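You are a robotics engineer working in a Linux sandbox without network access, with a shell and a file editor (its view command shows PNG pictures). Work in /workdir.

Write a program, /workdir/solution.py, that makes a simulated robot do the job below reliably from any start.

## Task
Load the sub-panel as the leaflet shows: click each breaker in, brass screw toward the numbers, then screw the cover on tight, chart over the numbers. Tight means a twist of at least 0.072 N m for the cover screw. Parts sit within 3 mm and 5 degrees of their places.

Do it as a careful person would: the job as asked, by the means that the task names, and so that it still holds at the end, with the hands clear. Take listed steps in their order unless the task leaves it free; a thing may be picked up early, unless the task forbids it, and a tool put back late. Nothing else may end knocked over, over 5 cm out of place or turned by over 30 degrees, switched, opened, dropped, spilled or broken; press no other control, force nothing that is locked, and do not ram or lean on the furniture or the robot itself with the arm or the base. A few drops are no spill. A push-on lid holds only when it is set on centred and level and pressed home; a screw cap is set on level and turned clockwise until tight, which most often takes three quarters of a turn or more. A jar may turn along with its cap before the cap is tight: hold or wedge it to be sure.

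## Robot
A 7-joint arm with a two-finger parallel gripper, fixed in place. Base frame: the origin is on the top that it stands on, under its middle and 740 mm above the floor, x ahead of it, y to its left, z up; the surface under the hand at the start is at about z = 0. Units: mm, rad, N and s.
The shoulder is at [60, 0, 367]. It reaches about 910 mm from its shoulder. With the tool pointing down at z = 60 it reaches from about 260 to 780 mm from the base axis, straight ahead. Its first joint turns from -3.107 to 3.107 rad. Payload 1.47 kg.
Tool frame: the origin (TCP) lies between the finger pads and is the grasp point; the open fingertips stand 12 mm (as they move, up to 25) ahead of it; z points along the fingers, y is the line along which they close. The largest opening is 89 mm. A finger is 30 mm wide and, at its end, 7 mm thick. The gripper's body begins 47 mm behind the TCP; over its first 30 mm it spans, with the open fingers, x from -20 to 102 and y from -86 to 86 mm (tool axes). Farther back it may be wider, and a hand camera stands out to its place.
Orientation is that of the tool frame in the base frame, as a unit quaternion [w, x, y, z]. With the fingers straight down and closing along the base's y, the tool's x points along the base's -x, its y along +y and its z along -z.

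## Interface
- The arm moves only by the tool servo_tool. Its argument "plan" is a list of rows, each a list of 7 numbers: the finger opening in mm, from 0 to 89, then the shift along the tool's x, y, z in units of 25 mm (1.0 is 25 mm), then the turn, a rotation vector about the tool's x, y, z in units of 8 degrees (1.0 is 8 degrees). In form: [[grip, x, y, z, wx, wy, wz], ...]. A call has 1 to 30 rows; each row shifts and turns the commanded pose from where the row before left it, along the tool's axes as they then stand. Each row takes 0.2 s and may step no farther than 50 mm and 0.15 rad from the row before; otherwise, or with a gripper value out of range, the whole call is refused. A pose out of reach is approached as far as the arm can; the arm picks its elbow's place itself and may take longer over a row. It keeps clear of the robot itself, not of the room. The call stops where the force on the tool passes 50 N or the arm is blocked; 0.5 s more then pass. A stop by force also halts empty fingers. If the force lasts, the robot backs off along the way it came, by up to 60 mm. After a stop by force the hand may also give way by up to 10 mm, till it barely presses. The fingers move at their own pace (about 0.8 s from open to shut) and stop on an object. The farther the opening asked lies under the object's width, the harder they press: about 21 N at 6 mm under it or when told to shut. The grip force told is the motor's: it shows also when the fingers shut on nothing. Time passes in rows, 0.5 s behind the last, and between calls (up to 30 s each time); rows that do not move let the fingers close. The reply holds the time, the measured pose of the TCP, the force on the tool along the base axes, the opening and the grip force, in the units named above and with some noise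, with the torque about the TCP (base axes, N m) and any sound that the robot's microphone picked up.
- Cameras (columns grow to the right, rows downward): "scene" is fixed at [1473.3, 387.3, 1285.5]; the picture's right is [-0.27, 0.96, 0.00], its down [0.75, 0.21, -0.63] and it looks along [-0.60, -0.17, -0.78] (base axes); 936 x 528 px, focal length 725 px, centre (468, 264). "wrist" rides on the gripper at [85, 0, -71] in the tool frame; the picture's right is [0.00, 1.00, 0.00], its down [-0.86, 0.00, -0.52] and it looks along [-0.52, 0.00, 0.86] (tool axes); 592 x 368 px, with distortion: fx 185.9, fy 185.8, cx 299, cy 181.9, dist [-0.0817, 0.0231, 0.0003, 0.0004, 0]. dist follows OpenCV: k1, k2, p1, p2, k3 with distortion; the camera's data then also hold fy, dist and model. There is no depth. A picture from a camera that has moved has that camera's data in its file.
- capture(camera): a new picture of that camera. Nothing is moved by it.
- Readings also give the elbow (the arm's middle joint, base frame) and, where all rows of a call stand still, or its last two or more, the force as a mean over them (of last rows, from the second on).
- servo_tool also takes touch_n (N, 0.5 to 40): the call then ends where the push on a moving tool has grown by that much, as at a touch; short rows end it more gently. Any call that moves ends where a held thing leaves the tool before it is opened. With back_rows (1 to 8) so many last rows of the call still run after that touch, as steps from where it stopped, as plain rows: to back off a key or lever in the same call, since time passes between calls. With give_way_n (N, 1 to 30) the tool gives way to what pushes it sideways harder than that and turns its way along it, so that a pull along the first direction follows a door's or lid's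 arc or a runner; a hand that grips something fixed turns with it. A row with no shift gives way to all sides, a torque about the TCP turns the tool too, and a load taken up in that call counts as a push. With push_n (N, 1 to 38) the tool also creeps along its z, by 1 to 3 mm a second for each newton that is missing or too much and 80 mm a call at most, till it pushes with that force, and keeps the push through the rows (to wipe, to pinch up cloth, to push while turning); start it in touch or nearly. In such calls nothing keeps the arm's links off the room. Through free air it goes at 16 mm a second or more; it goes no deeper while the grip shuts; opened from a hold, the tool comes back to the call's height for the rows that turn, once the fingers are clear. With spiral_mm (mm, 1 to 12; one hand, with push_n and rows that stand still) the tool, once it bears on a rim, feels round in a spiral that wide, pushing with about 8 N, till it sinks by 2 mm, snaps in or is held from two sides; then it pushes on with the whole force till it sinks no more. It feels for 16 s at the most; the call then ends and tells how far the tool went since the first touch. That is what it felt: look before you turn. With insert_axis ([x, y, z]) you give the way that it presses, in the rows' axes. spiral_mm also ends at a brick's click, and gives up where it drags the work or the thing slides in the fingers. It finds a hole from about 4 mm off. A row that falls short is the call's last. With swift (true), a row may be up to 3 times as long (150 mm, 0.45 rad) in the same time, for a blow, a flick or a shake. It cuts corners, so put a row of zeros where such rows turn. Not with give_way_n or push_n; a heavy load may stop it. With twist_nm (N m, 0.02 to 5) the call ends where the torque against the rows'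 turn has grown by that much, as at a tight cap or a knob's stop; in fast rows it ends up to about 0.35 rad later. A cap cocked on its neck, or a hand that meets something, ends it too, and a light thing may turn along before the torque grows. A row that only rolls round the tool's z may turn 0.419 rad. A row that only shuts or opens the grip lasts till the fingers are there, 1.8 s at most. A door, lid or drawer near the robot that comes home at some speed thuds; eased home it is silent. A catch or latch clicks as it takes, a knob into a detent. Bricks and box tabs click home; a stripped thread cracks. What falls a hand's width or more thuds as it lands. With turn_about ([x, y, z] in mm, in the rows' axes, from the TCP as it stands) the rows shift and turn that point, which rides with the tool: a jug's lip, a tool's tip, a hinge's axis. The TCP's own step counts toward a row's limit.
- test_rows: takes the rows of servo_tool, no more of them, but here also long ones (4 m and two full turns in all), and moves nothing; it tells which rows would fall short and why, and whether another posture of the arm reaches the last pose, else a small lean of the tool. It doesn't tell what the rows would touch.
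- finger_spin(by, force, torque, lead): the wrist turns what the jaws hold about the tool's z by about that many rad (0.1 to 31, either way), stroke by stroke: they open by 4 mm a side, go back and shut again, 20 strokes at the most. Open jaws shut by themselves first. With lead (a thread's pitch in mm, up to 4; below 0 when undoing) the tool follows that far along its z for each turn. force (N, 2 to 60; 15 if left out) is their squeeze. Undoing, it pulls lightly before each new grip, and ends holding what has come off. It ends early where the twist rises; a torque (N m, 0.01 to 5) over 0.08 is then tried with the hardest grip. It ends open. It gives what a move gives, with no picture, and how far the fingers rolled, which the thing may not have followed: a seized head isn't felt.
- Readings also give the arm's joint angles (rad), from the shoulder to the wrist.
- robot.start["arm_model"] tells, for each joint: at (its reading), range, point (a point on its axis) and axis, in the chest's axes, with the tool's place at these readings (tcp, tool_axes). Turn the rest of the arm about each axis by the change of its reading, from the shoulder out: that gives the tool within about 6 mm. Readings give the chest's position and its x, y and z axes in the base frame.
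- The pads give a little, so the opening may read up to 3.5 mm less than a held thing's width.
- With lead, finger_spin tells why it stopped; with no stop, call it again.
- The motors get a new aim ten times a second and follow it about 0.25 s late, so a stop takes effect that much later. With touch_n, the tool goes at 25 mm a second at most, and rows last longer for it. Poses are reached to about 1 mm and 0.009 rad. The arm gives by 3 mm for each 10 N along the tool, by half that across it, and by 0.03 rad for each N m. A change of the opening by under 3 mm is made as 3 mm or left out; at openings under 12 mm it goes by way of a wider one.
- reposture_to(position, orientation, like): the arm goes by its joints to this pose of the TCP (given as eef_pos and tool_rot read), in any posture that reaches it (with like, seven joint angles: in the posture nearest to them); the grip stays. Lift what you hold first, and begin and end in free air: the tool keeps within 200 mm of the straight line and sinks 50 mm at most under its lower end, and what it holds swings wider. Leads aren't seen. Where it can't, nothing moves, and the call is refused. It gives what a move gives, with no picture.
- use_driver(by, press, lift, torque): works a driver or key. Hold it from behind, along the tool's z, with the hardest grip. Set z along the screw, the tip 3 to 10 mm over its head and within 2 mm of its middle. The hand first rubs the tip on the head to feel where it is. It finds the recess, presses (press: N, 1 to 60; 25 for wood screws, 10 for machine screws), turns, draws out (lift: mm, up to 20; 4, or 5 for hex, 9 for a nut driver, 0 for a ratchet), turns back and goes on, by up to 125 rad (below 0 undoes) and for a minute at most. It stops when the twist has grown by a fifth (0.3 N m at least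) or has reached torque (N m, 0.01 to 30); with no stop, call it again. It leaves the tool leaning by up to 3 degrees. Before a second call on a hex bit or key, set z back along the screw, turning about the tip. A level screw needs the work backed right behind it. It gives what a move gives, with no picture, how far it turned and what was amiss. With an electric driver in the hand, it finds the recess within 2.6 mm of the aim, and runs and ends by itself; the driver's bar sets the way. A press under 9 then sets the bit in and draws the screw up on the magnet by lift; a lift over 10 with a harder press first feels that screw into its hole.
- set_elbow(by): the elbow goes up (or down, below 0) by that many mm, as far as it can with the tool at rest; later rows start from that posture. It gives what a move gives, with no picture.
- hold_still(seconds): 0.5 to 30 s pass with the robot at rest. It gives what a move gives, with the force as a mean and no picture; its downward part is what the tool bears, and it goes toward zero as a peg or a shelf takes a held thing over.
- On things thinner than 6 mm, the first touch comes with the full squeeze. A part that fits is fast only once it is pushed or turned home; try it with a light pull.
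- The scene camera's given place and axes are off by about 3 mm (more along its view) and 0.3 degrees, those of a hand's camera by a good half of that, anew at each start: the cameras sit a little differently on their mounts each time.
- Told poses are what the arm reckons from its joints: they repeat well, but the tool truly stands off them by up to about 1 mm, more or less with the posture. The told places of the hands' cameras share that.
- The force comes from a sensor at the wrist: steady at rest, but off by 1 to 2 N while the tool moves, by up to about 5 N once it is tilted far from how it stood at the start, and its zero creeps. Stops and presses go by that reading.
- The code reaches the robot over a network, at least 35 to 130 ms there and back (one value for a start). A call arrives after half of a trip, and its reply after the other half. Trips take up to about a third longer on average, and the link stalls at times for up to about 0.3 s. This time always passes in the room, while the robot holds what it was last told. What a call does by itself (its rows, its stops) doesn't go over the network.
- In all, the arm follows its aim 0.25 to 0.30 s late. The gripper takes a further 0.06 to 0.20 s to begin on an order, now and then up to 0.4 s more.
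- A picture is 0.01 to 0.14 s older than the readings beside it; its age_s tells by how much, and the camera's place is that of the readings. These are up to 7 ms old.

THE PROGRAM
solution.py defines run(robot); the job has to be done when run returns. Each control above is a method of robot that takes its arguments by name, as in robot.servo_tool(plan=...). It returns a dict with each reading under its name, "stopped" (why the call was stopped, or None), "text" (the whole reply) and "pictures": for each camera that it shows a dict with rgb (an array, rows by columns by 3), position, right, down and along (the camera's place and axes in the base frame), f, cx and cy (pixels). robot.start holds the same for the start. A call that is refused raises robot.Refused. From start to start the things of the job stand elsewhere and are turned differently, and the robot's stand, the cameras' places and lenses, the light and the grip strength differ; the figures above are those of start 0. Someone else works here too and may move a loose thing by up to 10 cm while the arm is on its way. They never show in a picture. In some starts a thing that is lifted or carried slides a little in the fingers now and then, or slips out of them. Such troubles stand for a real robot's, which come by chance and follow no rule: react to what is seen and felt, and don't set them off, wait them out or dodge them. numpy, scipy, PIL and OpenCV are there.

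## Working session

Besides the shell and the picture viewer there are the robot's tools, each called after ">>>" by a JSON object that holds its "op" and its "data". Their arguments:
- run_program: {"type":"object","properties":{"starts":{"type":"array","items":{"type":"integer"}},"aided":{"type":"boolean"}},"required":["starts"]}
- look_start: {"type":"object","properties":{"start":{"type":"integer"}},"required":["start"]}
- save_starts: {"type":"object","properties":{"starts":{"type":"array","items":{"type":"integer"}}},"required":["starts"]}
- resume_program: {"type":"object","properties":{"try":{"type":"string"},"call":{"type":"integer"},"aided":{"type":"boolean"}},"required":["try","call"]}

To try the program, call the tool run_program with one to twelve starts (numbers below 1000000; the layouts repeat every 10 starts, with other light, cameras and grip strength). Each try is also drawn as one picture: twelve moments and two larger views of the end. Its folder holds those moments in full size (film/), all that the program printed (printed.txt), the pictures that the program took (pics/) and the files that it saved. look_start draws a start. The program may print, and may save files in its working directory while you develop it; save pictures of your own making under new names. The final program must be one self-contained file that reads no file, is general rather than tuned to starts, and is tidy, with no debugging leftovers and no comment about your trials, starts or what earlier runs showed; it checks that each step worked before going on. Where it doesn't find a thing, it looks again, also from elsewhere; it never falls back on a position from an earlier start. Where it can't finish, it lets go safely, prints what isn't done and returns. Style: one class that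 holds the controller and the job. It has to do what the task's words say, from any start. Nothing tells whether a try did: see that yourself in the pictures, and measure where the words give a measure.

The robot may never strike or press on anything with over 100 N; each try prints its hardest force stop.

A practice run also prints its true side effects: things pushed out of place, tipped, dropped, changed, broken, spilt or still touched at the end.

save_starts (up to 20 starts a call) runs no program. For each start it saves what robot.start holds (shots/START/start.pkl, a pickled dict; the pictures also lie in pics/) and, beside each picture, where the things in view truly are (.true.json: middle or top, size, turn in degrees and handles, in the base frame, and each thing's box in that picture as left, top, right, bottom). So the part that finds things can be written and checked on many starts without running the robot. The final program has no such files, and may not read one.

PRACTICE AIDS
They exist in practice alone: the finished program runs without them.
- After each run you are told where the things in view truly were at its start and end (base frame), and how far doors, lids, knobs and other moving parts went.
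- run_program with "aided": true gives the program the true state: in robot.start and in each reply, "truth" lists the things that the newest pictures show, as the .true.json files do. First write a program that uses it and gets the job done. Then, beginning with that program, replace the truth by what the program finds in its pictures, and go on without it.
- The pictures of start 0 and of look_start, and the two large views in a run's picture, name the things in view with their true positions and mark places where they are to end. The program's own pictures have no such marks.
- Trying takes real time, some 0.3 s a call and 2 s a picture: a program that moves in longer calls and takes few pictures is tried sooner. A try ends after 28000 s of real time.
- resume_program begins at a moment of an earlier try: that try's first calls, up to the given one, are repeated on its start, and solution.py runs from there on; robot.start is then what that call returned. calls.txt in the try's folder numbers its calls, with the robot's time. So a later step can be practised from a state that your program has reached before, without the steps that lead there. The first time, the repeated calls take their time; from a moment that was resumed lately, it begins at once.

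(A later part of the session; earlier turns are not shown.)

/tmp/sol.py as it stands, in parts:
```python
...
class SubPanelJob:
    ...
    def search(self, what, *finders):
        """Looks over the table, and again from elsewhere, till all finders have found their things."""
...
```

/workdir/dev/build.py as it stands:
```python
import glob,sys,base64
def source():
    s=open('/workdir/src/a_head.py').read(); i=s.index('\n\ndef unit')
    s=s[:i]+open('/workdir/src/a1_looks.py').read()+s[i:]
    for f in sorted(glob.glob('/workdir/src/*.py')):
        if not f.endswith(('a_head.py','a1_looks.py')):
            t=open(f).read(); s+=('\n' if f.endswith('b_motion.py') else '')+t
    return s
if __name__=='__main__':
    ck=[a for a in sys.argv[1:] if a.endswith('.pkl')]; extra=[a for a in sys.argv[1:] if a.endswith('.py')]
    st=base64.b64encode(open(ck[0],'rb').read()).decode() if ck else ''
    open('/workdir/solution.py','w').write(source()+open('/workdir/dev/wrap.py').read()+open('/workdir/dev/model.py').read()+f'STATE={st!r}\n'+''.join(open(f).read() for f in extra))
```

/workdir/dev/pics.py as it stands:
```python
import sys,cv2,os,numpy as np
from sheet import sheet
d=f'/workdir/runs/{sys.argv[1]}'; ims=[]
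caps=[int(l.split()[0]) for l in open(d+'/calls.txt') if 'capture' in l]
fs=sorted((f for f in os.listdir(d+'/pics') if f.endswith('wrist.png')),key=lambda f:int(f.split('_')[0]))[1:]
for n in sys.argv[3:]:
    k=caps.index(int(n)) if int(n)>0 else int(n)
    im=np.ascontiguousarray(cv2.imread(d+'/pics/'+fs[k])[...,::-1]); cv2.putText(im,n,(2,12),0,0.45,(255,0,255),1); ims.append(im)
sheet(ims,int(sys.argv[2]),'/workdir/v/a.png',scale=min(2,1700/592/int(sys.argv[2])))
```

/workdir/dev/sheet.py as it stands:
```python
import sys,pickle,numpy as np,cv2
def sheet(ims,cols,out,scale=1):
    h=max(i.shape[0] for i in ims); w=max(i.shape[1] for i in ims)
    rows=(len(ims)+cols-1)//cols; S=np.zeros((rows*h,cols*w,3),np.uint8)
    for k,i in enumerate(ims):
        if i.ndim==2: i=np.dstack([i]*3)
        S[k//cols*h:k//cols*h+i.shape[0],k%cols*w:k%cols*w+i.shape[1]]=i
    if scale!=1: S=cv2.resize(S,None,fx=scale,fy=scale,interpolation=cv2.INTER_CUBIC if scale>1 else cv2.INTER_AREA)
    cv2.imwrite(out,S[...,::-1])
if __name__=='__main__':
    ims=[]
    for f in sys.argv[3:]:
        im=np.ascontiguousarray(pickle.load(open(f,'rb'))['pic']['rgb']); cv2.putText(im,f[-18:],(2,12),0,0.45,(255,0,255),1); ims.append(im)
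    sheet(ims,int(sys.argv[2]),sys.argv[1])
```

```bash
cd /workdir && cat src/i_driver*; cd dev && ./py pics.py 063_start245 2 430 928 1100 1120
```

```text
    # ------------------------------------------------------------------------------------ driver

    def see_driver(self):
        """Looks closely at the driver."""
        before = flat(self.driver.pose[:3, 3] * [1, 1, 0], bearing(self.driver.pose[:3, 0])) @ DRIVER_REST
        self.driver.pose = before
        self.set_grip(89)
        view = self.look(carry(before, 50 * X), 210, bearing(before[:3, 0]), [self.driver])
        agreement = max(self.fit([view], self.driver, DRIVER_PARTS, ON_TABLE, reach=reach) for reach in (7, 3))
        eye = carry(inverse(self.driver.pose), self.eye(view))
        # The bands show on the handle's top, not at its axis.
        self.driver.pose = self.driver.pose @ shift(14 * (eye[0] - 33) / eye[2] * X)
        self.log("driver", agreement, (inverse(before) @ self.driver.pose)[:3, 3], self.driver.pose[:3, 3])
        if agreement < 0.45:
            raise Setback("the driver is not where it was")

    def freer_pose(self):
        """The nearest pose, well away from the table's edge, in which the driver can be taken from behind."""
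        start, grip = self.driver.pose, DRIVER_GRIPS[0]
        heading = bearing(start[:3, 0])
        bare = self.bare_table(self.look(carry(start, -110 * X), 380, heading + np.pi), self.driver)
        poses = np.array([flat([start[0, 3] + x, start[1, 3] + y, 0], heading + angle) @ DRIVER_REST for x, y, angle
                          in product(range(-252, 253, 12), range(-252, 253, 12), np.arange(-2, 3) * 12 * DEG)])
        around = carry(poses, list(product(range(-70, 171, 12), range(-48, 49, 12), [0]))) * [1, 1, 0]
        poses = poses[(bare(around) | (self.distance(around, [self.driver]) < 45)).all(axis=1)]
        ends = [-46 * X, TIP * X]
        costs = np.linalg.norm(carry(poses, ends) - carry(start, ends), axis=2).sum(axis=1) / 40
        load = box_balls(DRIVER, 12.5, inverse(grip.pose)) + [0, 0, 0, 8]
        room = self.hand_room(poses @ grip.pose, grip.opening, [self.driver], load)
        some = [k for k in np.argsort(costs) if room[k] > 7][:60]
        if some:
            costs = costs[some] + self.grip_costs(poses[some] @ grip.pose, grip.opening, [self.driver], least=7)[1]
            if np.isfinite(costs.min()):
                return poses[some[costs.argmin()]]
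        raise Setback("no free place for the driver")

    def shift_driver(self, goal):
        """Moves the lying driver to a pose, just over the table where the way is free."""
        joints, costs = self.pick_costs(self.driver, SHIFT_GRIPS)
        for k in np.flatnonzero(np.isfinite(costs)):
            grip = SHIFT_GRIPS[k]
            costs[k] += self.grip_costs(np.array([goal @ grip.pose]), grip.opening, [self.driver], near=joints[k])[1][0]
        if not np.isfinite(costs.min()):
            raise Setback("no way to shift the driver")
        grip = SHIFT_GRIPS[costs.argmin()]
        self.log("shift", grip.width, grip.pose[:3, 2], (inverse(self.driver.pose) @ goal)[:3, 3])
        self.take(self.driver, grip, joints[costs.argmin()], slack=3)
        self.driver_places.append(self.driver.origin)
        start, end = shift(10 * Z) @ self.pose, shift(10 * Z) @ goal @ inverse(self.driver.in_hand)
        if angle_between(start, end) < 0.5 and self.hand_room(
                np.linspace(start, end, 12), self.opening, load=self.load).min() > 1:
            self.move(start, end, step=8, swing=0.05)
        else:
            self.travel(shift(15 * Z) @ end)
        self.set_down(goal, 10)

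    def take_driver(self):
        """Takes the driver from behind, after making room for the hand where that is needed."""
        for _ in range(3):
            self.see_driver()
            joints, costs = self.pick_costs(self.driver, DRIVER_GRIPS)
            if np.isfinite(costs.min()):
                self.take(self.driver, DRIVER_GRIPS[costs.argmin()], joints[costs.argmin()], slack=3)
                self.driver_places.append(self.driver.origin)
                self.log("took", self.opening, self.driver.grip.pose[:3, 2])
                return
            self.shift_driver(self.freer_pose())
        raise Setback("no way to take the driver")

    def over_screw(self, side):
        """Stands the held driver over a screw; gives the pose with its tip on the cover, and how far it can turn."""
        poses = self.upright_poses(self.hole(side), TIP)
        first, costs = self.postures(shift(30 * Z) @ poses)
        joints, free, spans = first, np.isfinite(costs), np.zeros(len(poses))
        for k in range(17):
            after, reached = self.solve(np.roll(poses, k, axis=0), joints)
            free &= reached & (np.abs(after - joints).max(axis=1) < 0.5) & (self.arm_room(after) > 5)
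            joints, spans = after, np.where(free, k * 10 * DEG, spans)
            costs += free * self.strain(after) / 8
        best = np.argmin(costs - 8 * spans + self.jitter(len(poses)))
        if spans[best] < 100 * DEG:
            raise Unreachable("the driver cannot be turned there")
        self.travel(shift(30 * Z) @ poses[best], first[best])
        return poses[best], spans[best]

    def tip(self):
        return carry(self.pose @ self.driver.in_hand, TIP * X)

    def feel(self, tool, above):
        """Lowers the driver from above a tool pose till it touches; gives how far off the pose that is."""
        self.move(shift((tool[2, 3] + above - self.aim[2, 3]) * Z) @ self.aim, shift(above * Z) @ tool, step=10)
        if not (self.move(shift(-above * Z) @ tool, step=0.9, touch=2) and self.holding()):
            raise Setback("the driver's tip is not where it should be")
        return (self.pose - tool)[:3, 3]

    def wind(self, angle, zero):
        """Turns the driver clockwise about its tip while pressing it; gives the twist on it.

        zero is what the force reads in free air; it shows in the torque by the sensor's lever.
        """
        axis, rows = self.driver.in_hand[:3, 0], int(abs(angle) / (2.5 * DEG)) + 1
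        reply = self.note(self.robot.servo_tool(
            plan=[[self.grip, 0, 0, 0, *(axis * angle / rows / (8 * DEG)).tolist()]] * rows, push_n=9.0,
            insert_axis=axis.tolist(), turn_about=carry(self.driver.in_hand, TIP * X).tolist()))
        self.aim = self.pose.copy()
        if not self.holding():
            raise Setback("the driver has slipped out")
        aside = (np.cross(self.tip() - self.pose[:3, 3], reply["ft_force"] - zero)
                 + np.cross(self.pose[:3, :3] @ SENSOR, zero))
        return reply["torque"][2] - aside[2] / 1000

    def turn_tight(self, span, zero, face):
        """Turns the screw under the driver by that angle at most; tells whether it came tight.

        A tip that sinks to the height of the cover's face has slid off the screw.
        """
        slack, twists, turned = np.mean([self.wind(0, zero) for _ in range(3)]), [0.0], 0.0
        while turned < span and min(twists[-2:]) < TIGHT and self.tip()[2] > face:
            step = (4 if twists[-1] > 0.09 else 8) * DEG
            twists.append(self.wind(step, zero) - slack)
            turned += step
        self.log("twists", turned / DEG, slack, zero, twists, self.tip(), self.reply.get("heard"))
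        tight = min(twists[-2:]) >= TIGHT and self.tip()[2] > face
        for _ in range(8 * int(twists[-1] > 0.06)):
            if self.wind(-3 * DEG, zero) - slack < 0.06:
                break
        self.press(1, self.driver.in_hand[:3, 0])
        self.move(shift(25 * Z) @ self.pose, step=4)
        return tight

    def find_recess(self, side, tool):
        """Feels with the driver for the recess of the screw on that side, and leaves the tip in it.

        Each touch tells cover, head or recess by its height; that narrows down where the screw is.
        """
        level = self.feel(shift(-25 * side * self.panel.pose[:3, 1]) @ tool, 14)[2]
        tool = shift(level * Z) @ tool
        grid = np.array(list(product(np.arange(-16, 16.1, 0.25), np.arange(-7, 7.1, 0.25))))
        odds = np.exp(-(grid ** 2).sum(axis=1) / 5) + 0.03 * np.exp(-((grid / [9, 3]) ** 2).sum(axis=1))
        places = grid @ [unit(np.cross(tool[:3, 1], Z)), tool[:3, 1] * [1, 1, 0]]
        for _ in range(45):
            touch = places[odds.argmax()] + self.feel(shift(places[odds.argmax()]) @ tool, 8)
            apart = np.linalg.norm((places - touch)[:, :2], axis=1)
            cover, head = ramp(apart, 5, 6.8), ramp(apart, 0.5, 1.7) * (1 - ramp(apart, 4.8, 6))
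            odds *= 0.03 + (cover if touch[2] < 0.8 else head if touch[2] > 3.3 else 0.4 * (1 - cover - head))
            odds /= odds.sum()
            if 0.8 <= touch[2] <= 3.3 and odds[apart < 2].sum() > 0.3:
                self.log("recess", _, level, touch)
                error = (self.hole(side) - self.tip()) * [1, 1, 0] - level * Z
                self.keep(inverse(self.pose) @ shift(error) @ self.pose @ self.driver.in_hand)
                return
        raise Setback("the driver did not find the screw's recess")

    def tighten(self, side):
        """Turns the screw on that side tight with the driver."""
        if not self.held:
            self.take_driver()
        for _ in range(6):
            tool, span = self.over_screw(side)
            zero = self.rest(1.5)
            self.find_recess(side, tool)
            if self.turn_tight(span, zero, self.hole(side)[2]):
                return
        raise Setback("the screw does not come tight")

    def return_driver(self):
        """Lays the driver back where it was found."""
        if self.held:
            self.put_back()
        ends = [-46 * X, TIP * X]
        for _ in range(4):
            self.see_driver()
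            if np.abs(carry(self.driver.pose, ends) - carry(self.driver_places[0], ends)).max() < 20:
                return
            self.shift_driver(self.driver_places[0])
        raise Setback("the driver is not back in its place")
```

View /workdir/v/a.png

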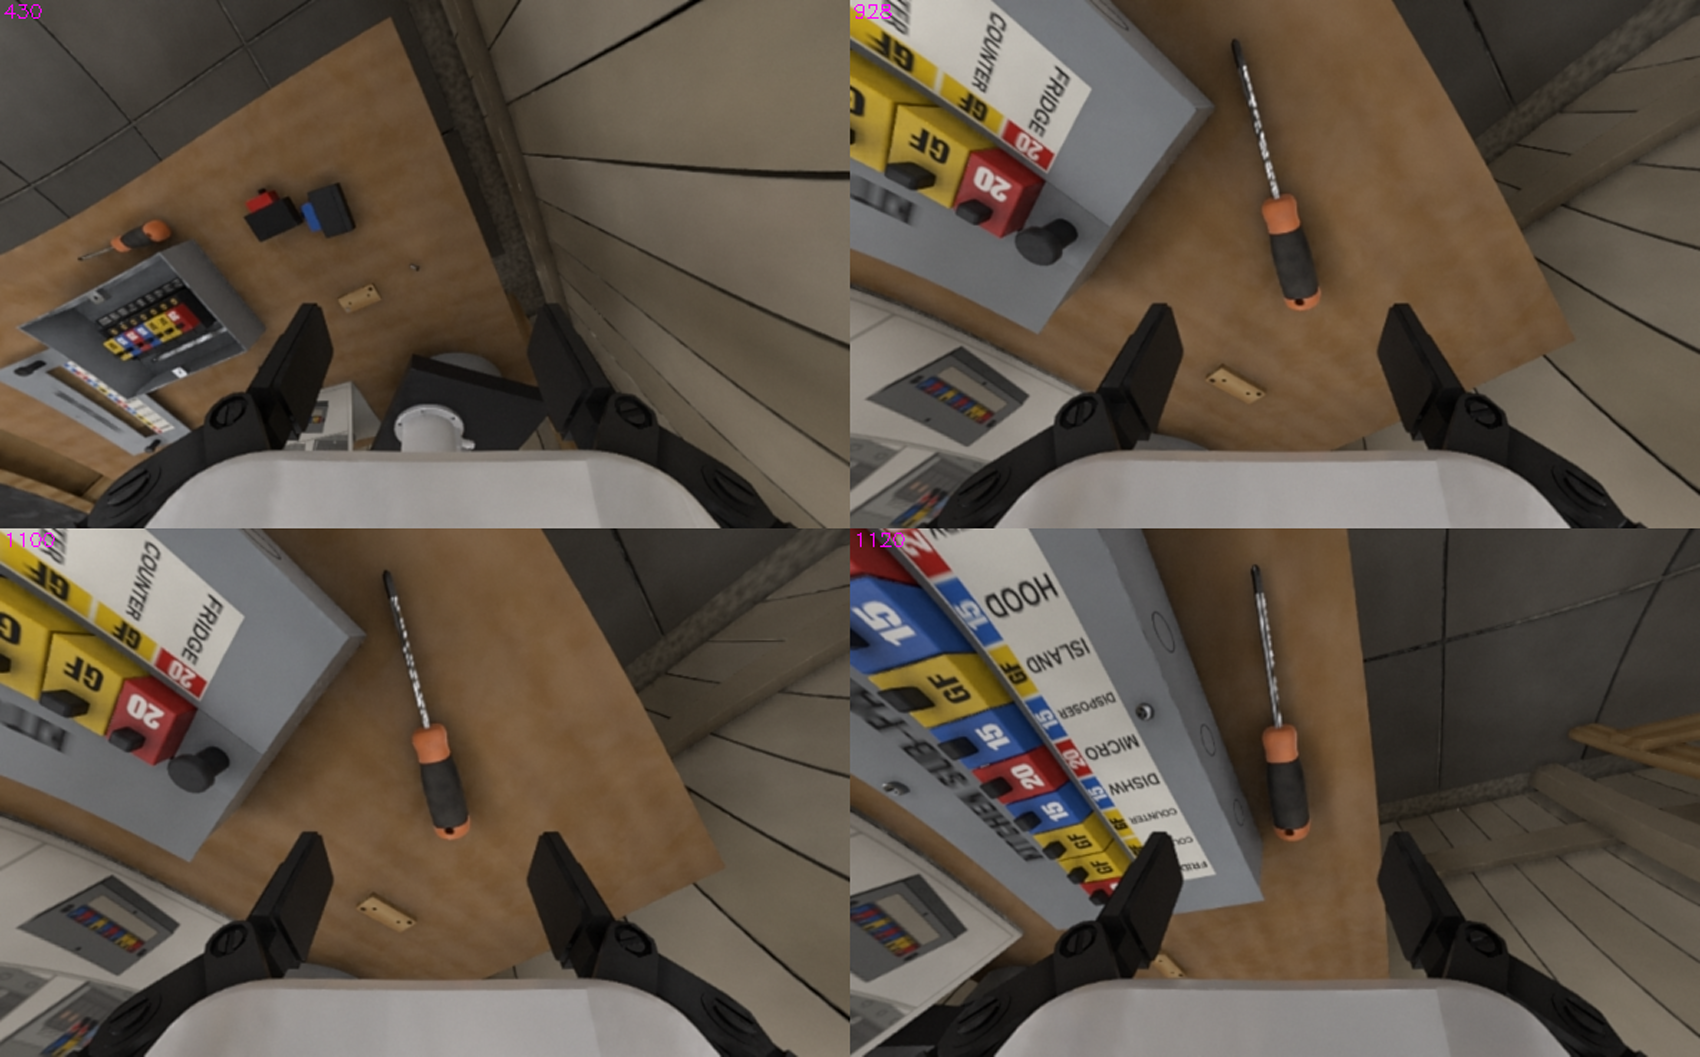

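```bash
cd /workdir && cat > solution.py <<'E'
def run(robot):
    r = robot.start
    print({k: r.get(k) for k in ('t','eef_pos','tool_rot','joint angles','ft_force','torque','opening','heard','stopped')})
E
sed -n '420,423p;1054,1064p' runs/063_start245/calls.txt
```

```text
420 635.1 s servo_tool
421 637.7 s servo_tool
422 639.3 s servo_tool
423 640.4 s hold_still
1054 1835.9 s reposture_to
1055 1837.2 s reposture_to
1056 1839.0 s reposture_to
1057 1840.2 s reposture_to
1058 1841.9 s servo_tool
1059 1842.7 s servo_tool
1060 1843.8 s servo_tool
1061 1844.9 s servo_tool
1062 1845.9 s hold_still
1063 1847.0 s servo_tool
1064 1848.1 s servo_tool
```

>>> {"op": "resume_program", "data": {"try": "063_start245", "call": 422, "aided": true}}

```text
start 245: the program ran to its end; ended at 639 s after 0 calls; force stops 0; side effects: none; picture: runs/069_start245/film.png
truly, at the start (base frame, mm): grey sub-panel middle [605.0, 18.0, 33.0], turned 45.0 degrees; sub-panel cover middle [749.0, 326.0, 29.0], turned -46.0 degrees; twenty amp breaker middle [352.0, -429.0, 12.0], turned -29.0 degrees; ground fault breaker middle [348.0, -80.0, 12.0], turned 35.0 degrees; ground fault breaker middle [523.0, -220.0, 12.0], turned -58.0 degrees; fifteen amp breaker middle [365.0, 57.0, 12.0], turned -159.0 degrees; twenty amp breaker middle [473.0, -348.0, 12.0], turned -48.0 degrees; fifteen amp breaker middle [281.0, -356.0, 12.0], turned 49.0 degrees; ground fault breaker middle [564.0, 250.0, 12.0], turned 46.0 degrees; fifteen amp breaker middle [489.0, 187.0, 12.0], turned 54.0 degrees; twenty amp breaker middle [429.0, -272.0, 12.0], turned 132.0 degrees; fifteen amp breaker middle [349.0, -241.0, 12.0], turned 121.0 degrees; cover screw middle [413.0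, 87.0, 4.0], turned -174.0 degrees; leaflet middle [318.0, 260.0, 133.0], turned 41.0 degrees; cross screwdriver middle [682.0, -121.0, 15.0], turned 38.0 degrees
truly, at the end (base frame, mm): grey sub-panel middle [605.0, 18.0, 33.0], turned 45.0 degrees; sub-panel cover middle [749.0, 326.0, 29.0], turned -46.0 degrees; twenty amp breaker middle [524.0, -63.0, 53.0], turned 45.0 degrees; ground fault breaker middle [542.0, -45.0, 53.0], turned 45.0 degrees; ground fault breaker middle [632.0, 45.0, 53.0], turned 45.0 degrees; fifteen amp breaker middle [365.0, 57.0, 12.0], turned -159.0 degrees; twenty amp breaker middle [596.0, 9.0, 53.0], turned 45.0 degrees; fifteen amp breaker middle [578.0, -9.0, 53.0], turned 45.0 degrees; ground fault breaker middle [560.0, -27.0, 53.0], turned 45.0 degrees; fifteen amp breaker middle [614.0, 27.0, 53.0], turned 45.0 degrees; twenty amp breaker middle [430.0, -272.0, 12.0], turned 149.0 degrees; fifteen amp breaker middle [344.0, -301.0, 12.0], turned -145.0 degrees; cover screw middle [180.0, -257.0, 3.0], turned -62.0 degrees; cover screw middle [413.0, 86.0, 3.0], turned -120.0 degrees; cross screwdriver middle [682.0, -121.0, 15.0], turned 38.0 degrees
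{'t': 639.3, 'eef_pos': [351.2, -332.5, 58.6], 'tool_rot': [-0.326, 0.853, 0.3, 0.278], 'joint angles': [-1.539, 0.932, 0.461, 1.745, 0.253, 1.192, -1.976], 'ft_force': [0.0, -0.3, 0.3], 'torque': [-0.01, 0.02, 0.0], 'opening': 0.0, 'heard': None, 'stopped': 'stopped in row 5: the held thing left the tool; the commanded pose is now the measured one'}
```

>>> {"op": "resume_program", "data": {"try": "063_start245", "call": 1061, "aided": true}}

```text
start 245: the program ran to its end; ended at 1843 s after 0 calls; force stops 0; side effects: subpanel driver is still touched; picture: runs/070_start245/film.png
truly, at the start (base frame, mm): grey sub-panel middle [605.0, 18.0, 33.0], turned 45.0 degrees; sub-panel cover middle [749.0, 326.0, 29.0], turned -46.0 degrees; twenty amp breaker middle [352.0, -429.0, 12.0], turned -29.0 degrees; ground fault breaker middle [348.0, -80.0, 12.0], turned 35.0 degrees; ground fault breaker middle [523.0, -220.0, 12.0], turned -58.0 degrees; fifteen amp breaker middle [365.0, 57.0, 12.0], turned -159.0 degrees; twenty amp breaker middle [473.0, -348.0, 12.0], turned -48.0 degrees; fifteen amp breaker middle [281.0, -356.0, 12.0], turned 49.0 degrees; ground fault breaker middle [564.0, 250.0, 12.0], turned 46.0 degrees; fifteen amp breaker middle [489.0, 187.0, 12.0], turned 54.0 degrees; twenty amp breaker middle [429.0, -272.0, 12.0], turned 132.0 degrees; fifteen amp breaker middle [349.0, -241.0, 12.0], turned 121.0 degrees; cover screw middle [413.0, 87.0, 4.0], turned -174.0 degrees; leaflet middle [318.0, 260.0, 133.0], turned 41.0 degrees; cross screwdriver middle [682.0, -121.0, 15.0], turned 38.0 degrees
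truly, at the end (base frame, mm): grey sub-panel middle [605.0, 18.0, 33.0], turned 45.0 degrees; sub-panel cover middle [606.0, 18.0, 79.0], turned 45.0 degrees; twenty amp breaker middle [524.0, -63.0, 53.0], turned 45.0 degrees; ground fault breaker middle [542.0, -45.0, 53.0], turned 44.0 degrees; ground fault breaker middle [632.0, 45.0, 53.0], turned 45.0 degrees; fifteen amp breaker middle [489.0, 188.0, 12.0], turned -146.0 degrees; twenty amp breaker middle [596.0, 9.0, 53.0], turned 45.0 degrees; fifteen amp breaker middle [578.0, -9.0, 53.0], turned 45.0 degrees; ground fault breaker middle [560.0, -27.0, 53.0], turned 45.0 degrees; fifteen amp breaker middle [614.0, 27.0, 53.0], turned 45.0 degrees; twenty amp breaker middle [668.0, 81.0, 53.0], turned 45.0 degrees; fifteen amp breaker middle [650.0, 63.0, 53.0], turned 45.0 degrees; cover screw middle [670.0, -47.0, 63.0], turned -107.0 degrees; cross screwdriver middle [500.0, -215.0, 15.0], turned 15.0 degrees
{'t': 1843.1, 'eef_pos': [450.2, -228.3, 28.5], 'tool_rot': [-0.067, 0.857, 0.115, 0.499], 'joint angles': [-0.93, 1.178, -0.145, 2.107, -1.222, -1.225, -0.096], 'ft_force': [1.4, 0.5, -0.8], 'torque': [0.03, -0.3, -0.06], 'opening': 31.6, 'heard': None, 'stopped': "stopped in row 3: the force on the tool changed by as much as was asked; the commanded pose now lies on the row's line, as far along as the tool got"}
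```

```bash
cd /workdir && paste <(cut -d' ' -f1,2,4 runs/063_start245/calls.txt) <(cut -d' ' -f1,2,4 runs/070_start245/calls.txt) | awk 'NF==6{d=$2-$5; if (d-p>0.15||p-d>0.15) print $0, d; p=d}' | head -12; cat src/h_screws*
```

```text
483 730.7 servo_tool	483 731.3 servo_tool -0.6
491 740.3 servo_tool	491 742.1 servo_tool -1.8
511 774.4 servo_tool	511 775.6 servo_tool -1.2
513 777.7 servo_tool	513 779.0 servo_tool -1.3
515 780.8 servo_tool	515 781.3 servo_tool -0.5
530 806.5 servo_tool	530 807.0 servo_tool -0.5
537 816.0 servo_tool	537 815.7 servo_tool 0.3
538 817.4 servo_tool	538 817.8 servo_tool -0.4
540 820.8 servo_tool	540 820.3 servo_tool 0.5
562 852.7 servo_tool	562 852.6 servo_tool 0.1
563 853.9 servo_tool	563 854.0 servo_tool -0.1
575 868.7 servo_tool	575 868.4 servo_tool 0.3

    # ------------------------------------------------------------------------------------ screws

    def hole(self, side):
        """The mouth of the cover's hole on that side, as near as can be over that of its lug."""
        return (carry(self.cover.pose, [0, LUG * side, 0]) + carry(self.panel.pose, [0, LUG * side, RIM + 2])) / 2

    def see_screw(self, place, radius=25):
        """Looks closely at a place; gives the screw that lies there, or None."""
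        views = []
        for side, least in ((80, 0.72), (-80, 0.81)):
            views.append(self.look(place, 150, bearing(place - BASE) + side * DEG))
            score, pose = self.match(views, SCREW_PATTERN, place, radius, 0.5, masks=self.open_masks(views))[0]
            self.log("screw", score, pose[:2, 3], bearing(pose[:3, 0]) / DEG)
            if score < least:
                return None
            place, radius = pose[:3, 3], 18
        return SimpleNamespace(pose=pose @ SCREW_REST, boxes=SCREW)

    def find_specks(self, views):
        """The places most like a screw. Those at known things, or looked at in vain, rank lower."""
        ranked = []
        for score, pose in self.match(views, SPECK_PATTERN, (380, 0), 480, 2, 30, 22, self.open_masks(views)):
            place = pose[:3, 3]
            if score > 0.68 and self.inland(place) > 5:
                doubts = sum(np.linalg.norm(place - blank) < 20 for blank in self.blanks)
                doubts += self.distance(place + np.outer([4, 40, 80], Z)).min() < 15
                ranked.append((0.12 * doubts - score, place))
        return [place for _, place in sorted(ranked, key=lambda pair: pair[0])[:8]]

    def find_screw(self):
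        """Finds a screw among the specks on the table; where there is none, looks the table over."""
        self.set_grip(89)
        for stations, height in (([], 0), (LOW_STATIONS, 220), (MORE_STATIONS + NEAR_STATIONS, 290)):
            if stations:
                self.specks = self.find_specks(self.overview(stations, height))
                self.log("specks", np.array(self.specks).ravel())
            while self.specks:
                place = self.specks.pop(0)
                with suppress(Unreachable):
                    screw = self.see_screw(place)
                    if screw:
                        return screw
                self.blanks.append(place)
        raise Setback("no screw is in sight")

    def free_screw(self, screw):
        """Lays a screw where it can be taken from above; gives the place."""
        joints, costs = self.pick_costs(screw, SCREW_GRIPS)
        if not np.isfinite(costs.min()):
            raise Setback("no way to take the screw")
        grip, joints = SCREW_GRIPS[costs.argmin()], joints[costs.argmin()]
        moves = np.array(list(product(range(-200, 201, 20), range(-200, 201, 20), [0])))
        places = np.array([shift(move) @ screw.pose for move in moves])
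        places[:, 2, 3] = SCREW_REST[2, 3]
        around = np.array(list(product(range(-30, 31, 6), range(-24, 25, 6), [0])))
        far = np.linalg.norm(moves, axis=1)
        bare = self.bare_table(self.look(screw.pose[:3, 3], 300), screw)(carry(places, around)).all(axis=1)
        bare &= self.distance(places[:, :3, 3]) > 60
        costs = far[bare] / 100 + sum(
            self.grip_costs(places[bare] @ hold.pose, hold.opening, [], None, 8, near)[1]
            for hold, near in ((grip, joints), (SCREW_GRIPS[0], None))) if bare.any() else far + np.inf
        if not np.isfinite(costs.min()):
            raise Setback("no place to lay the screw down")
        place = places[bare][costs.argmin()]
        self.log("free screw", grip.width, grip.pose[:3, 2], place[:3, 3])
        self.take(screw, grip, joints, feel=True)
        self.travel(shift(25 * Z) @ place @ inverse(screw.in_hand))
        self.set_down(place)
        return place[:3, 3]

    def upright_poses(self, point, length, count=36, lean=0.0):
        """Tool poses that hold the held thing tip down on a point, turned all ways about it."""
        tip = turn(Y * np.pi / 2) @ shift(-length * X) @ inverse(self.held.in_hand)
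        tip = turn(unit(np.cross(Z, tip[:3, 2])) * lean) @ tip
        return np.array([flat(point, heading) @ tip for heading in np.arange(count) * 2 * np.pi / count])

    def drop_in(self, side):
        """Feels with the held screw for the hole on that side, and lets it drop in."""
        leans = np.array([0, 6, 12]) * DEG
        poses = np.vstack([self.upright_poses(self.hole(side), 16, 72, lean) for lean in leans])
        room = np.min([self.hand_room(shift(x, y, 0) @ poses, 22) for x, y in product((-3, 3), repeat=2)], axis=0)
        costs = 12 * np.repeat(leans, 72) + 8 / np.maximum(room, 1e-3) + self.postures(poses)[1] / 2
        costs[(room < 2) | (self.hand_room(shift(-8 * Z) @ poses, 22) < 0.3)] = np.inf
        tool = poses[self.travel_best(shift(25 * Z) @ poses, costs + self.jitter(len(poses)))]
        self.log("insert", tool[:3, 2], self.joints, self.opening)
        for offset in PROBES:
            if not self.holding():
                raise Setback("the screw has slipped")
            self.settle(shift(1.1 * offset + 3.5 * Z) @ tool, within=0.3, step=10)
            self.move(shift(-12.5 * Z) @ self.aim, step=1, touch=2)
            self.log("probe", (self.pose - tool)[:3, 3], self.opening)
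            if tool[2, 3] - self.pose[2, 3] > 5.5:
                self.release(0)
                self.move(shift(30 * Z) @ self.aim, step=10)
                return
            self.move(shift((tool[2, 3] + 3.5 - self.aim[2, 3]) * Z) @ self.aim)
        raise Setback("the screw did not find its hole")

    def sound(self, tool, above):
        """Lowers the shut fingers from so far above a pose till they touch; gives that height."""
        self.move(shift(20 * Z) @ tool)
        self.set_grip(0)
        self.move(shift(above * Z) @ tool)
        if not self.move(shift(-6 * Z) @ tool, step=1, touch=2):
            raise Setback("the cover is not where it was")
        height = self.pose[2, 3] - tool[2, 3]
        self.move(shift(20 * Z) @ tool)
        return height

    def feel_head(self, side):
        """How far a screw's head stands over the cover at a hole, and the pose to pinch it in."""
        poses = np.array([downward(self.hole(side) + 25 * Z, heading) for heading in np.arange(12) * 30 * DEG])
        tool = poses[self.travel_best(shift(30 * Z) @ poses, self.jitter(len(poses)))]
        level = self.sound(shift(30 * self.panel.pose[:3, 0]) @ tool, 7)
        top = self.sound(tool, 14)
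        self.log("head", top - level, level)
        return top - level, shift(max(top - 3.3, level + 1.3) * Z) @ tool

    def start_screw(self, side):
        """Finds a screw and stands it in the hole on that side."""
        for count in range(6):
            if (count or self.tries) and self.feel_head(side)[0] > 2.5:
                return
            screw = self.find_screw()
            self.specks.insert(0, screw.pose[:3, 3] * [1, 1, 0])
            joints, costs = self.pick_costs(screw, SCREW_GRIPS[:1])
            if np.isfinite(costs[0]):
                self.take(screw, SCREW_GRIPS[0], joints[0], feel=True)
                self.specks.pop(0)
                self.drop_in(side)
            else:
                self.specks[0] = self.free_screw(screw) * [1, 1, 0]
        raise Setback("no screw stays in the hole")

    def run_down(self, side):
        """Spins the screw in that hole down with the fingers, till its head bears on the cover."""
        stalled = False
        for _ in range(8):
            height, tool = self.feel_head(side)
            if height < 2.5:
                raise Setback("the screw is not in its hole")
            if height < 5.2 and stalled:
                return
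            self.set_grip(22)
            self.settle(tool, step=5)
            self.set_grip(0)
            self.log("grip", self.opening, self.reply["ft_force"])
            self.press(3)
            stalled = self.opening < 7
            if not stalled:
                reply = self.note(self.robot.finger_spin(by=float(min((height - 3) / 0.8 * 2 * np.pi, 31)),
                                                         force=15, torque=0.055, lead=0.8))
                self.log("spin", reply.get("fingers rolled"), reply.get("strokes"), reply["stopped"], (self.pose - tool)[:3, 3])
                stalled = reply["stopped"] or height < 4.5
            self.aim, self.grip = self.pose.copy(), 22.0
            self.move(shift(20 * Z) @ self.aim)
        raise Setback("the screw does not go down")
```

```bash
cd /workdir && grep -h "stopped=" runs/05[3-9]*/trace.txt runs/06*/trace.txt | sed -e 's/^[0-9]* \([a-z_]*\) .*stopped=/\1 /' -e 's/ q \[.*//' -e 's/[0-9]\+/N/g' | cut -c1-110 | sort | uniq -c | sort -rn; python3 - <<'E'
import glob,re,numpy as np
rows=[]
for f in glob.glob('/workdir/runs/05[5-9]*/trace.txt')+glob.glob('/workdir/runs/06[0-68]*/trace.txt'):
    for l in open(f):
        m=re.search(r'ft_force=\[(.*?)\]',l)
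        if m:
            F=np.linalg.norm([float(x) for x in m[1].split(',')])
            if F>37: rows.append((round(F,1),f.split('/')[-2],re.sub(r"'insert_axis[^}]*","",l)[:150]))
for r in sorted(rows)[::-1][:8]: print(r)
E
```

```text
   4204 servo_tool stopped in row N: the force on the tool changed by as much as was asked; the commanded pose now lie
    119 finger_spin the twist at the wrist rose to the torque asked for
     44 servo_tool stopped in row N: the held thing left the tool; the commanded pose is now the measured one
     13 reposture_to the held thing left the tool; the commanded pose is now the measured one
      7 finger_spin the grip shut on nothing
      7 finger_spin it turns too hard, or the strokes slip, at about N.N N m
      2 servo_tool stopped in row N: it sank and bears again, or is held from two sides; the commanded pose is now the
      1 servo_tool stopped in row N: the force on the tool passed its limit at N N (the readings are from after the st
      1 servo_tool stopped in row N: the arm was blocked (forearm on something outside); the commanded pose is now the
      1 finger_spin the jaws are shut, and hold nothing
      1 finger_spin the force on the tool passed its limit at N N (the readings are from after the stop); the commande
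(np.float64(42.0), '058_start135', "451 servo_tool {'plan': (8, [0.0, 0.0, 0.0], 0.0), 'push_n': 36.0, } t=727.5 eef_pos=[654.0, 65.5, 87.6] ft_force=[-23.3, -3.7, 34.8] torque=[-0.19, 0")
(np.float64(40.6), '061_start209', "624 servo_tool {'plan': (8, [0.0, 0.0, 0.0], 0.0), 'push_n': 36.0, } t=1012.8 eef_pos=[600.3, 155.1, 87.1] ft_force=[-18.9, -7.9, 35.0] torque=[-0.25,")
(np.float64(40.6), '058_start134', "507 servo_tool {'plan': (8, [0.0, 0.0, 0.0], 0.0), 'push_n': 36.0, } t=808.2 eef_pos=[642.8, 185.1, 87.3] ft_force=[-20.3, -7.9, 34.3] torque=[-0.21, ")
(np.float64(40.4), '062_start165', "279 servo_tool {'plan': (8, [0.0, 0.0, 0.0], 0.0), 'push_n': 36.0, } t=442.5 eef_pos=[599.4, 11.1, 87.4] ft_force=[-21.0, -3.1, 34.4] torque=[-0.4, 0.")
(np.float64(39.8), '061_start169', "486 servo_tool {'plan': (8, [0.0, 0.0, 0.0], 0.0), 'push_n': 36.0, } t=733.1 eef_pos=[582.0, 135.3, 87.2] ft_force=[-19.0, -1.3, 35.0] torque=[-0.22, ")
(np.float64(38.6), '062_start239', "624 servo_tool {'plan': (8, [0.0, 0.0, 0.0], 0.0), 'push_n': 36.0, } t=955.7 eef_pos=[601.5, 154.6, 87.3] ft_force=[-17.6, -6.3, 33.8] torque=[-0.3, 0")
(np.float64(38.2), '062_start164', "80 servo_tool {'plan': (8, [0.0, 0.0, 0.0], 0.0), 'push_n': 36.0, } t=141.1 eef_pos=[494.2, 43.2, 87.0] ft_force=[-15.8, -4.3, 34.5] torque=[-0.13, 0.")
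```

```bash
cd /workdir && grep -B4 -A2 "passed its limit" runs/05[3-9]*/trace.txt runs/06*/trace.txt | sed -e 's/ q \[.*//' -e "s/'insert_axis[^}]*//" -e 's/^runs.//' -e 's/.trace.txt//' -e 's/the force on the tool changed.*/TOUCH/' | cut -c1-260; cd dev && python3 final.py && cp ../solution.py final_v4.py && diff final_v3.py final_v4.py
```

```text
058_start139-970 servo_tool {'plan': (1, [0.5, -0.4, -0.2], 22.0)} t=1649.2 eef_pos=[599.5, 23.2, 95.7] ft_force=[0.1, -0.5, 0.5] torque=[0.08, 0.03, -0.01] opening=21.9
058_start139-971 servo_tool {'plan': (1, [0.4, -0.3, -0.1], 22.0)} t=1650.1 eef_pos=[599.5, 22.2, 95.7] ft_force=[0.3, -0.6, 0.5] torque=[0.09, 0.06, 0.0] opening=21.9
058_start139-972 servo_tool {'plan': (1, [0.0, 0.0, 0.0], 0.0)} t=1651.3 eef_pos=[598.9, 23.4, 95.5] ft_force=[-1.4, 1.5, 0.7] torque=[0.11, 0.05, 0.0] opening=8.9
058_start139-973 servo_tool {'plan': (4, [0.0, 0.0, 0.0], 0.0), 'push_n': 3.0, } t=1652.7 eef_pos=[598.8, 23.3, 95.5] ft_force=[-1.3, 1.7, 2.4] torque=[0.14, 0.07, 0.0] opening=8.9
058_start139:974 finger_spin {'by': 28.274333882308092, 'force': 15, 'torque': 0.055, 'lead': 0.8} t=1696.3 eef_pos=[599.3, 23.9, 96.9] ft_force=[-1.1, -0.9, 2.7] torque=[0.1, 0.02, -0.01] opening=0.0 stopped=the force on the tool passed its limit at 50 N (the
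058_start139-975 servo_tool {'plan': (1, [-0.1, 0.2, -20.0], 22.0)} t=1697.7 eef_pos=[599.8, 25.0, 116.8] ft_force=[0.2, -0.6, 0.5] torque=[0.09, 0.04, -0.01] opening=21.9
058_start139-976 reposture_to {} t=1698.8 eef_pos=[598.8, 22.9, 122.9] ft_force=[0.4, -0.6, 0.3] torque=[0.09, 0.08, -0.01] opening=21.9
--
061_start199-606 servo_tool {'plan': (4, [0.0, -0.0, 45.0], 56.0), 'touch_n': 5} t=925.6 eef_pos=[292.5, -3.3, 31.1] ft_force=[-0.3, -1.5, 1.9] torque=[0.13, -0.1, -0.1] opening=56.4
061_start199-607 servo_tool {'plan': (1, [0.0, 0.0, 0.0], 56.0)} t=926.5 eef_pos=[292.6, -3.2, 30.9] ft_force=[-0.6, -1.5, 2.4] torque=[0.15, -0.13, -0.09] opening=56.4
061_start199-608 servo_tool {'plan': (1, [-1.0, 0.1, 1.3], 56.0)} t=927.2 eef_pos=[292.9, -3.3, 30.7] ft_force=[-1.4, -1.9, 4.1] torque=[0.22, -0.25, -0.1] opening=56.4
061_start199-609 servo_tool {'plan': (1, [-1.0, 0.4, 1.0], 56.0)} t=928.0 eef_pos=[292.4, -3.1, 30.6] ft_force=[-0.4, -3.4, 7.4] torque=[0.39, -0.43, -0.21] opening=56.8
061_start199:610 servo_tool {'plan': (1, [0.0, 0.0, 0.0], 0.0)} t=930.1 eef_pos=[290.0, 2.7, 32.3] ft_force=[-5.7, 1.2, 5.1] torque=[0.16, -0.25, 0.27] opening=42.0 stopped=stopped in row 1: the force on the tool passed its limit at 50 N (the readings are from
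061_start199-611 servo_tool {'plan': (13, [95.0, -0.0, -164.5], 0.0)} t=934.2 eef_pos=[287.5, 1.5, 221.2] ft_force=[0.7, 0.0, -1.2] torque=[0.04, 0.1, -0.05] opening=42.0
061_start199-612 hold_still {'seconds': 0.5} t=935.3 eef_pos=[287.4, 1.5, 221.5] ft_force=[0.7, 0.0, -1.3] torque=[0.04, 0.09, -0.05] opening=42.0
unused names []
2049 lines
404c404,405
<         self.unsure = []
---
>         self.clicked = False
>         self.unsure = set()
545,547c546,550
<         """A breaker pops as it comes loose; which one it was cannot be heard."""
<         if "pop" in str(reply.get("heard")):
<             self.unsure = list(SLOTS)
---
>         """A breaker snaps as it goes home and pops as it comes loose; which one it was cannot be heard."""
>         heard = str(reply.get("heard"))
>         self.clicked |= "snap" in heard
>         if "pop" in heard:
>             self.unsure = set(SLOTS)
1432c1435
<             self.unsure = self.unsure[:self.filled]
---
>             self.unsure &= set(SLOTS[:self.filled])
1435c1438
<             head = [self.unsure[-1], -16, FLOOR + BREAKER[1][5] + fingertip(0)]
---
>             head = [max(self.unsure), -16, FLOOR + BREAKER[1][5] + fingertip(0)]
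1450,1454c1453,1462
<         """Pushes the held breaker home; tells whether it clicked or withstands a light pull."""
<         for force in (28, 36, 28):
<             if "snap" in str(self.press(force, rows=8).get("heard")):
<                 return True
<             self.press(2)
---
>         """Pushes the held breaker home; tells whether it clicked.
> 
>         One that is silent but withstands a light pull passes, and is pressed again once it is let go.
>         """
>         for _ in range(3):
>             for force, axis in ((28, Z), (36, self.plumb())):
>                 self.press(force, axis, rows=8)
>                 self.press(2, axis)
>                 if self.clicked:
>                     return True
1455a1464,1465
>                 self.unsure.add(SLOTS[self.filled])
>                 self.press(2)
1473a1484
>         self.clicked = False
1479d1489
<         self.press(2)
```

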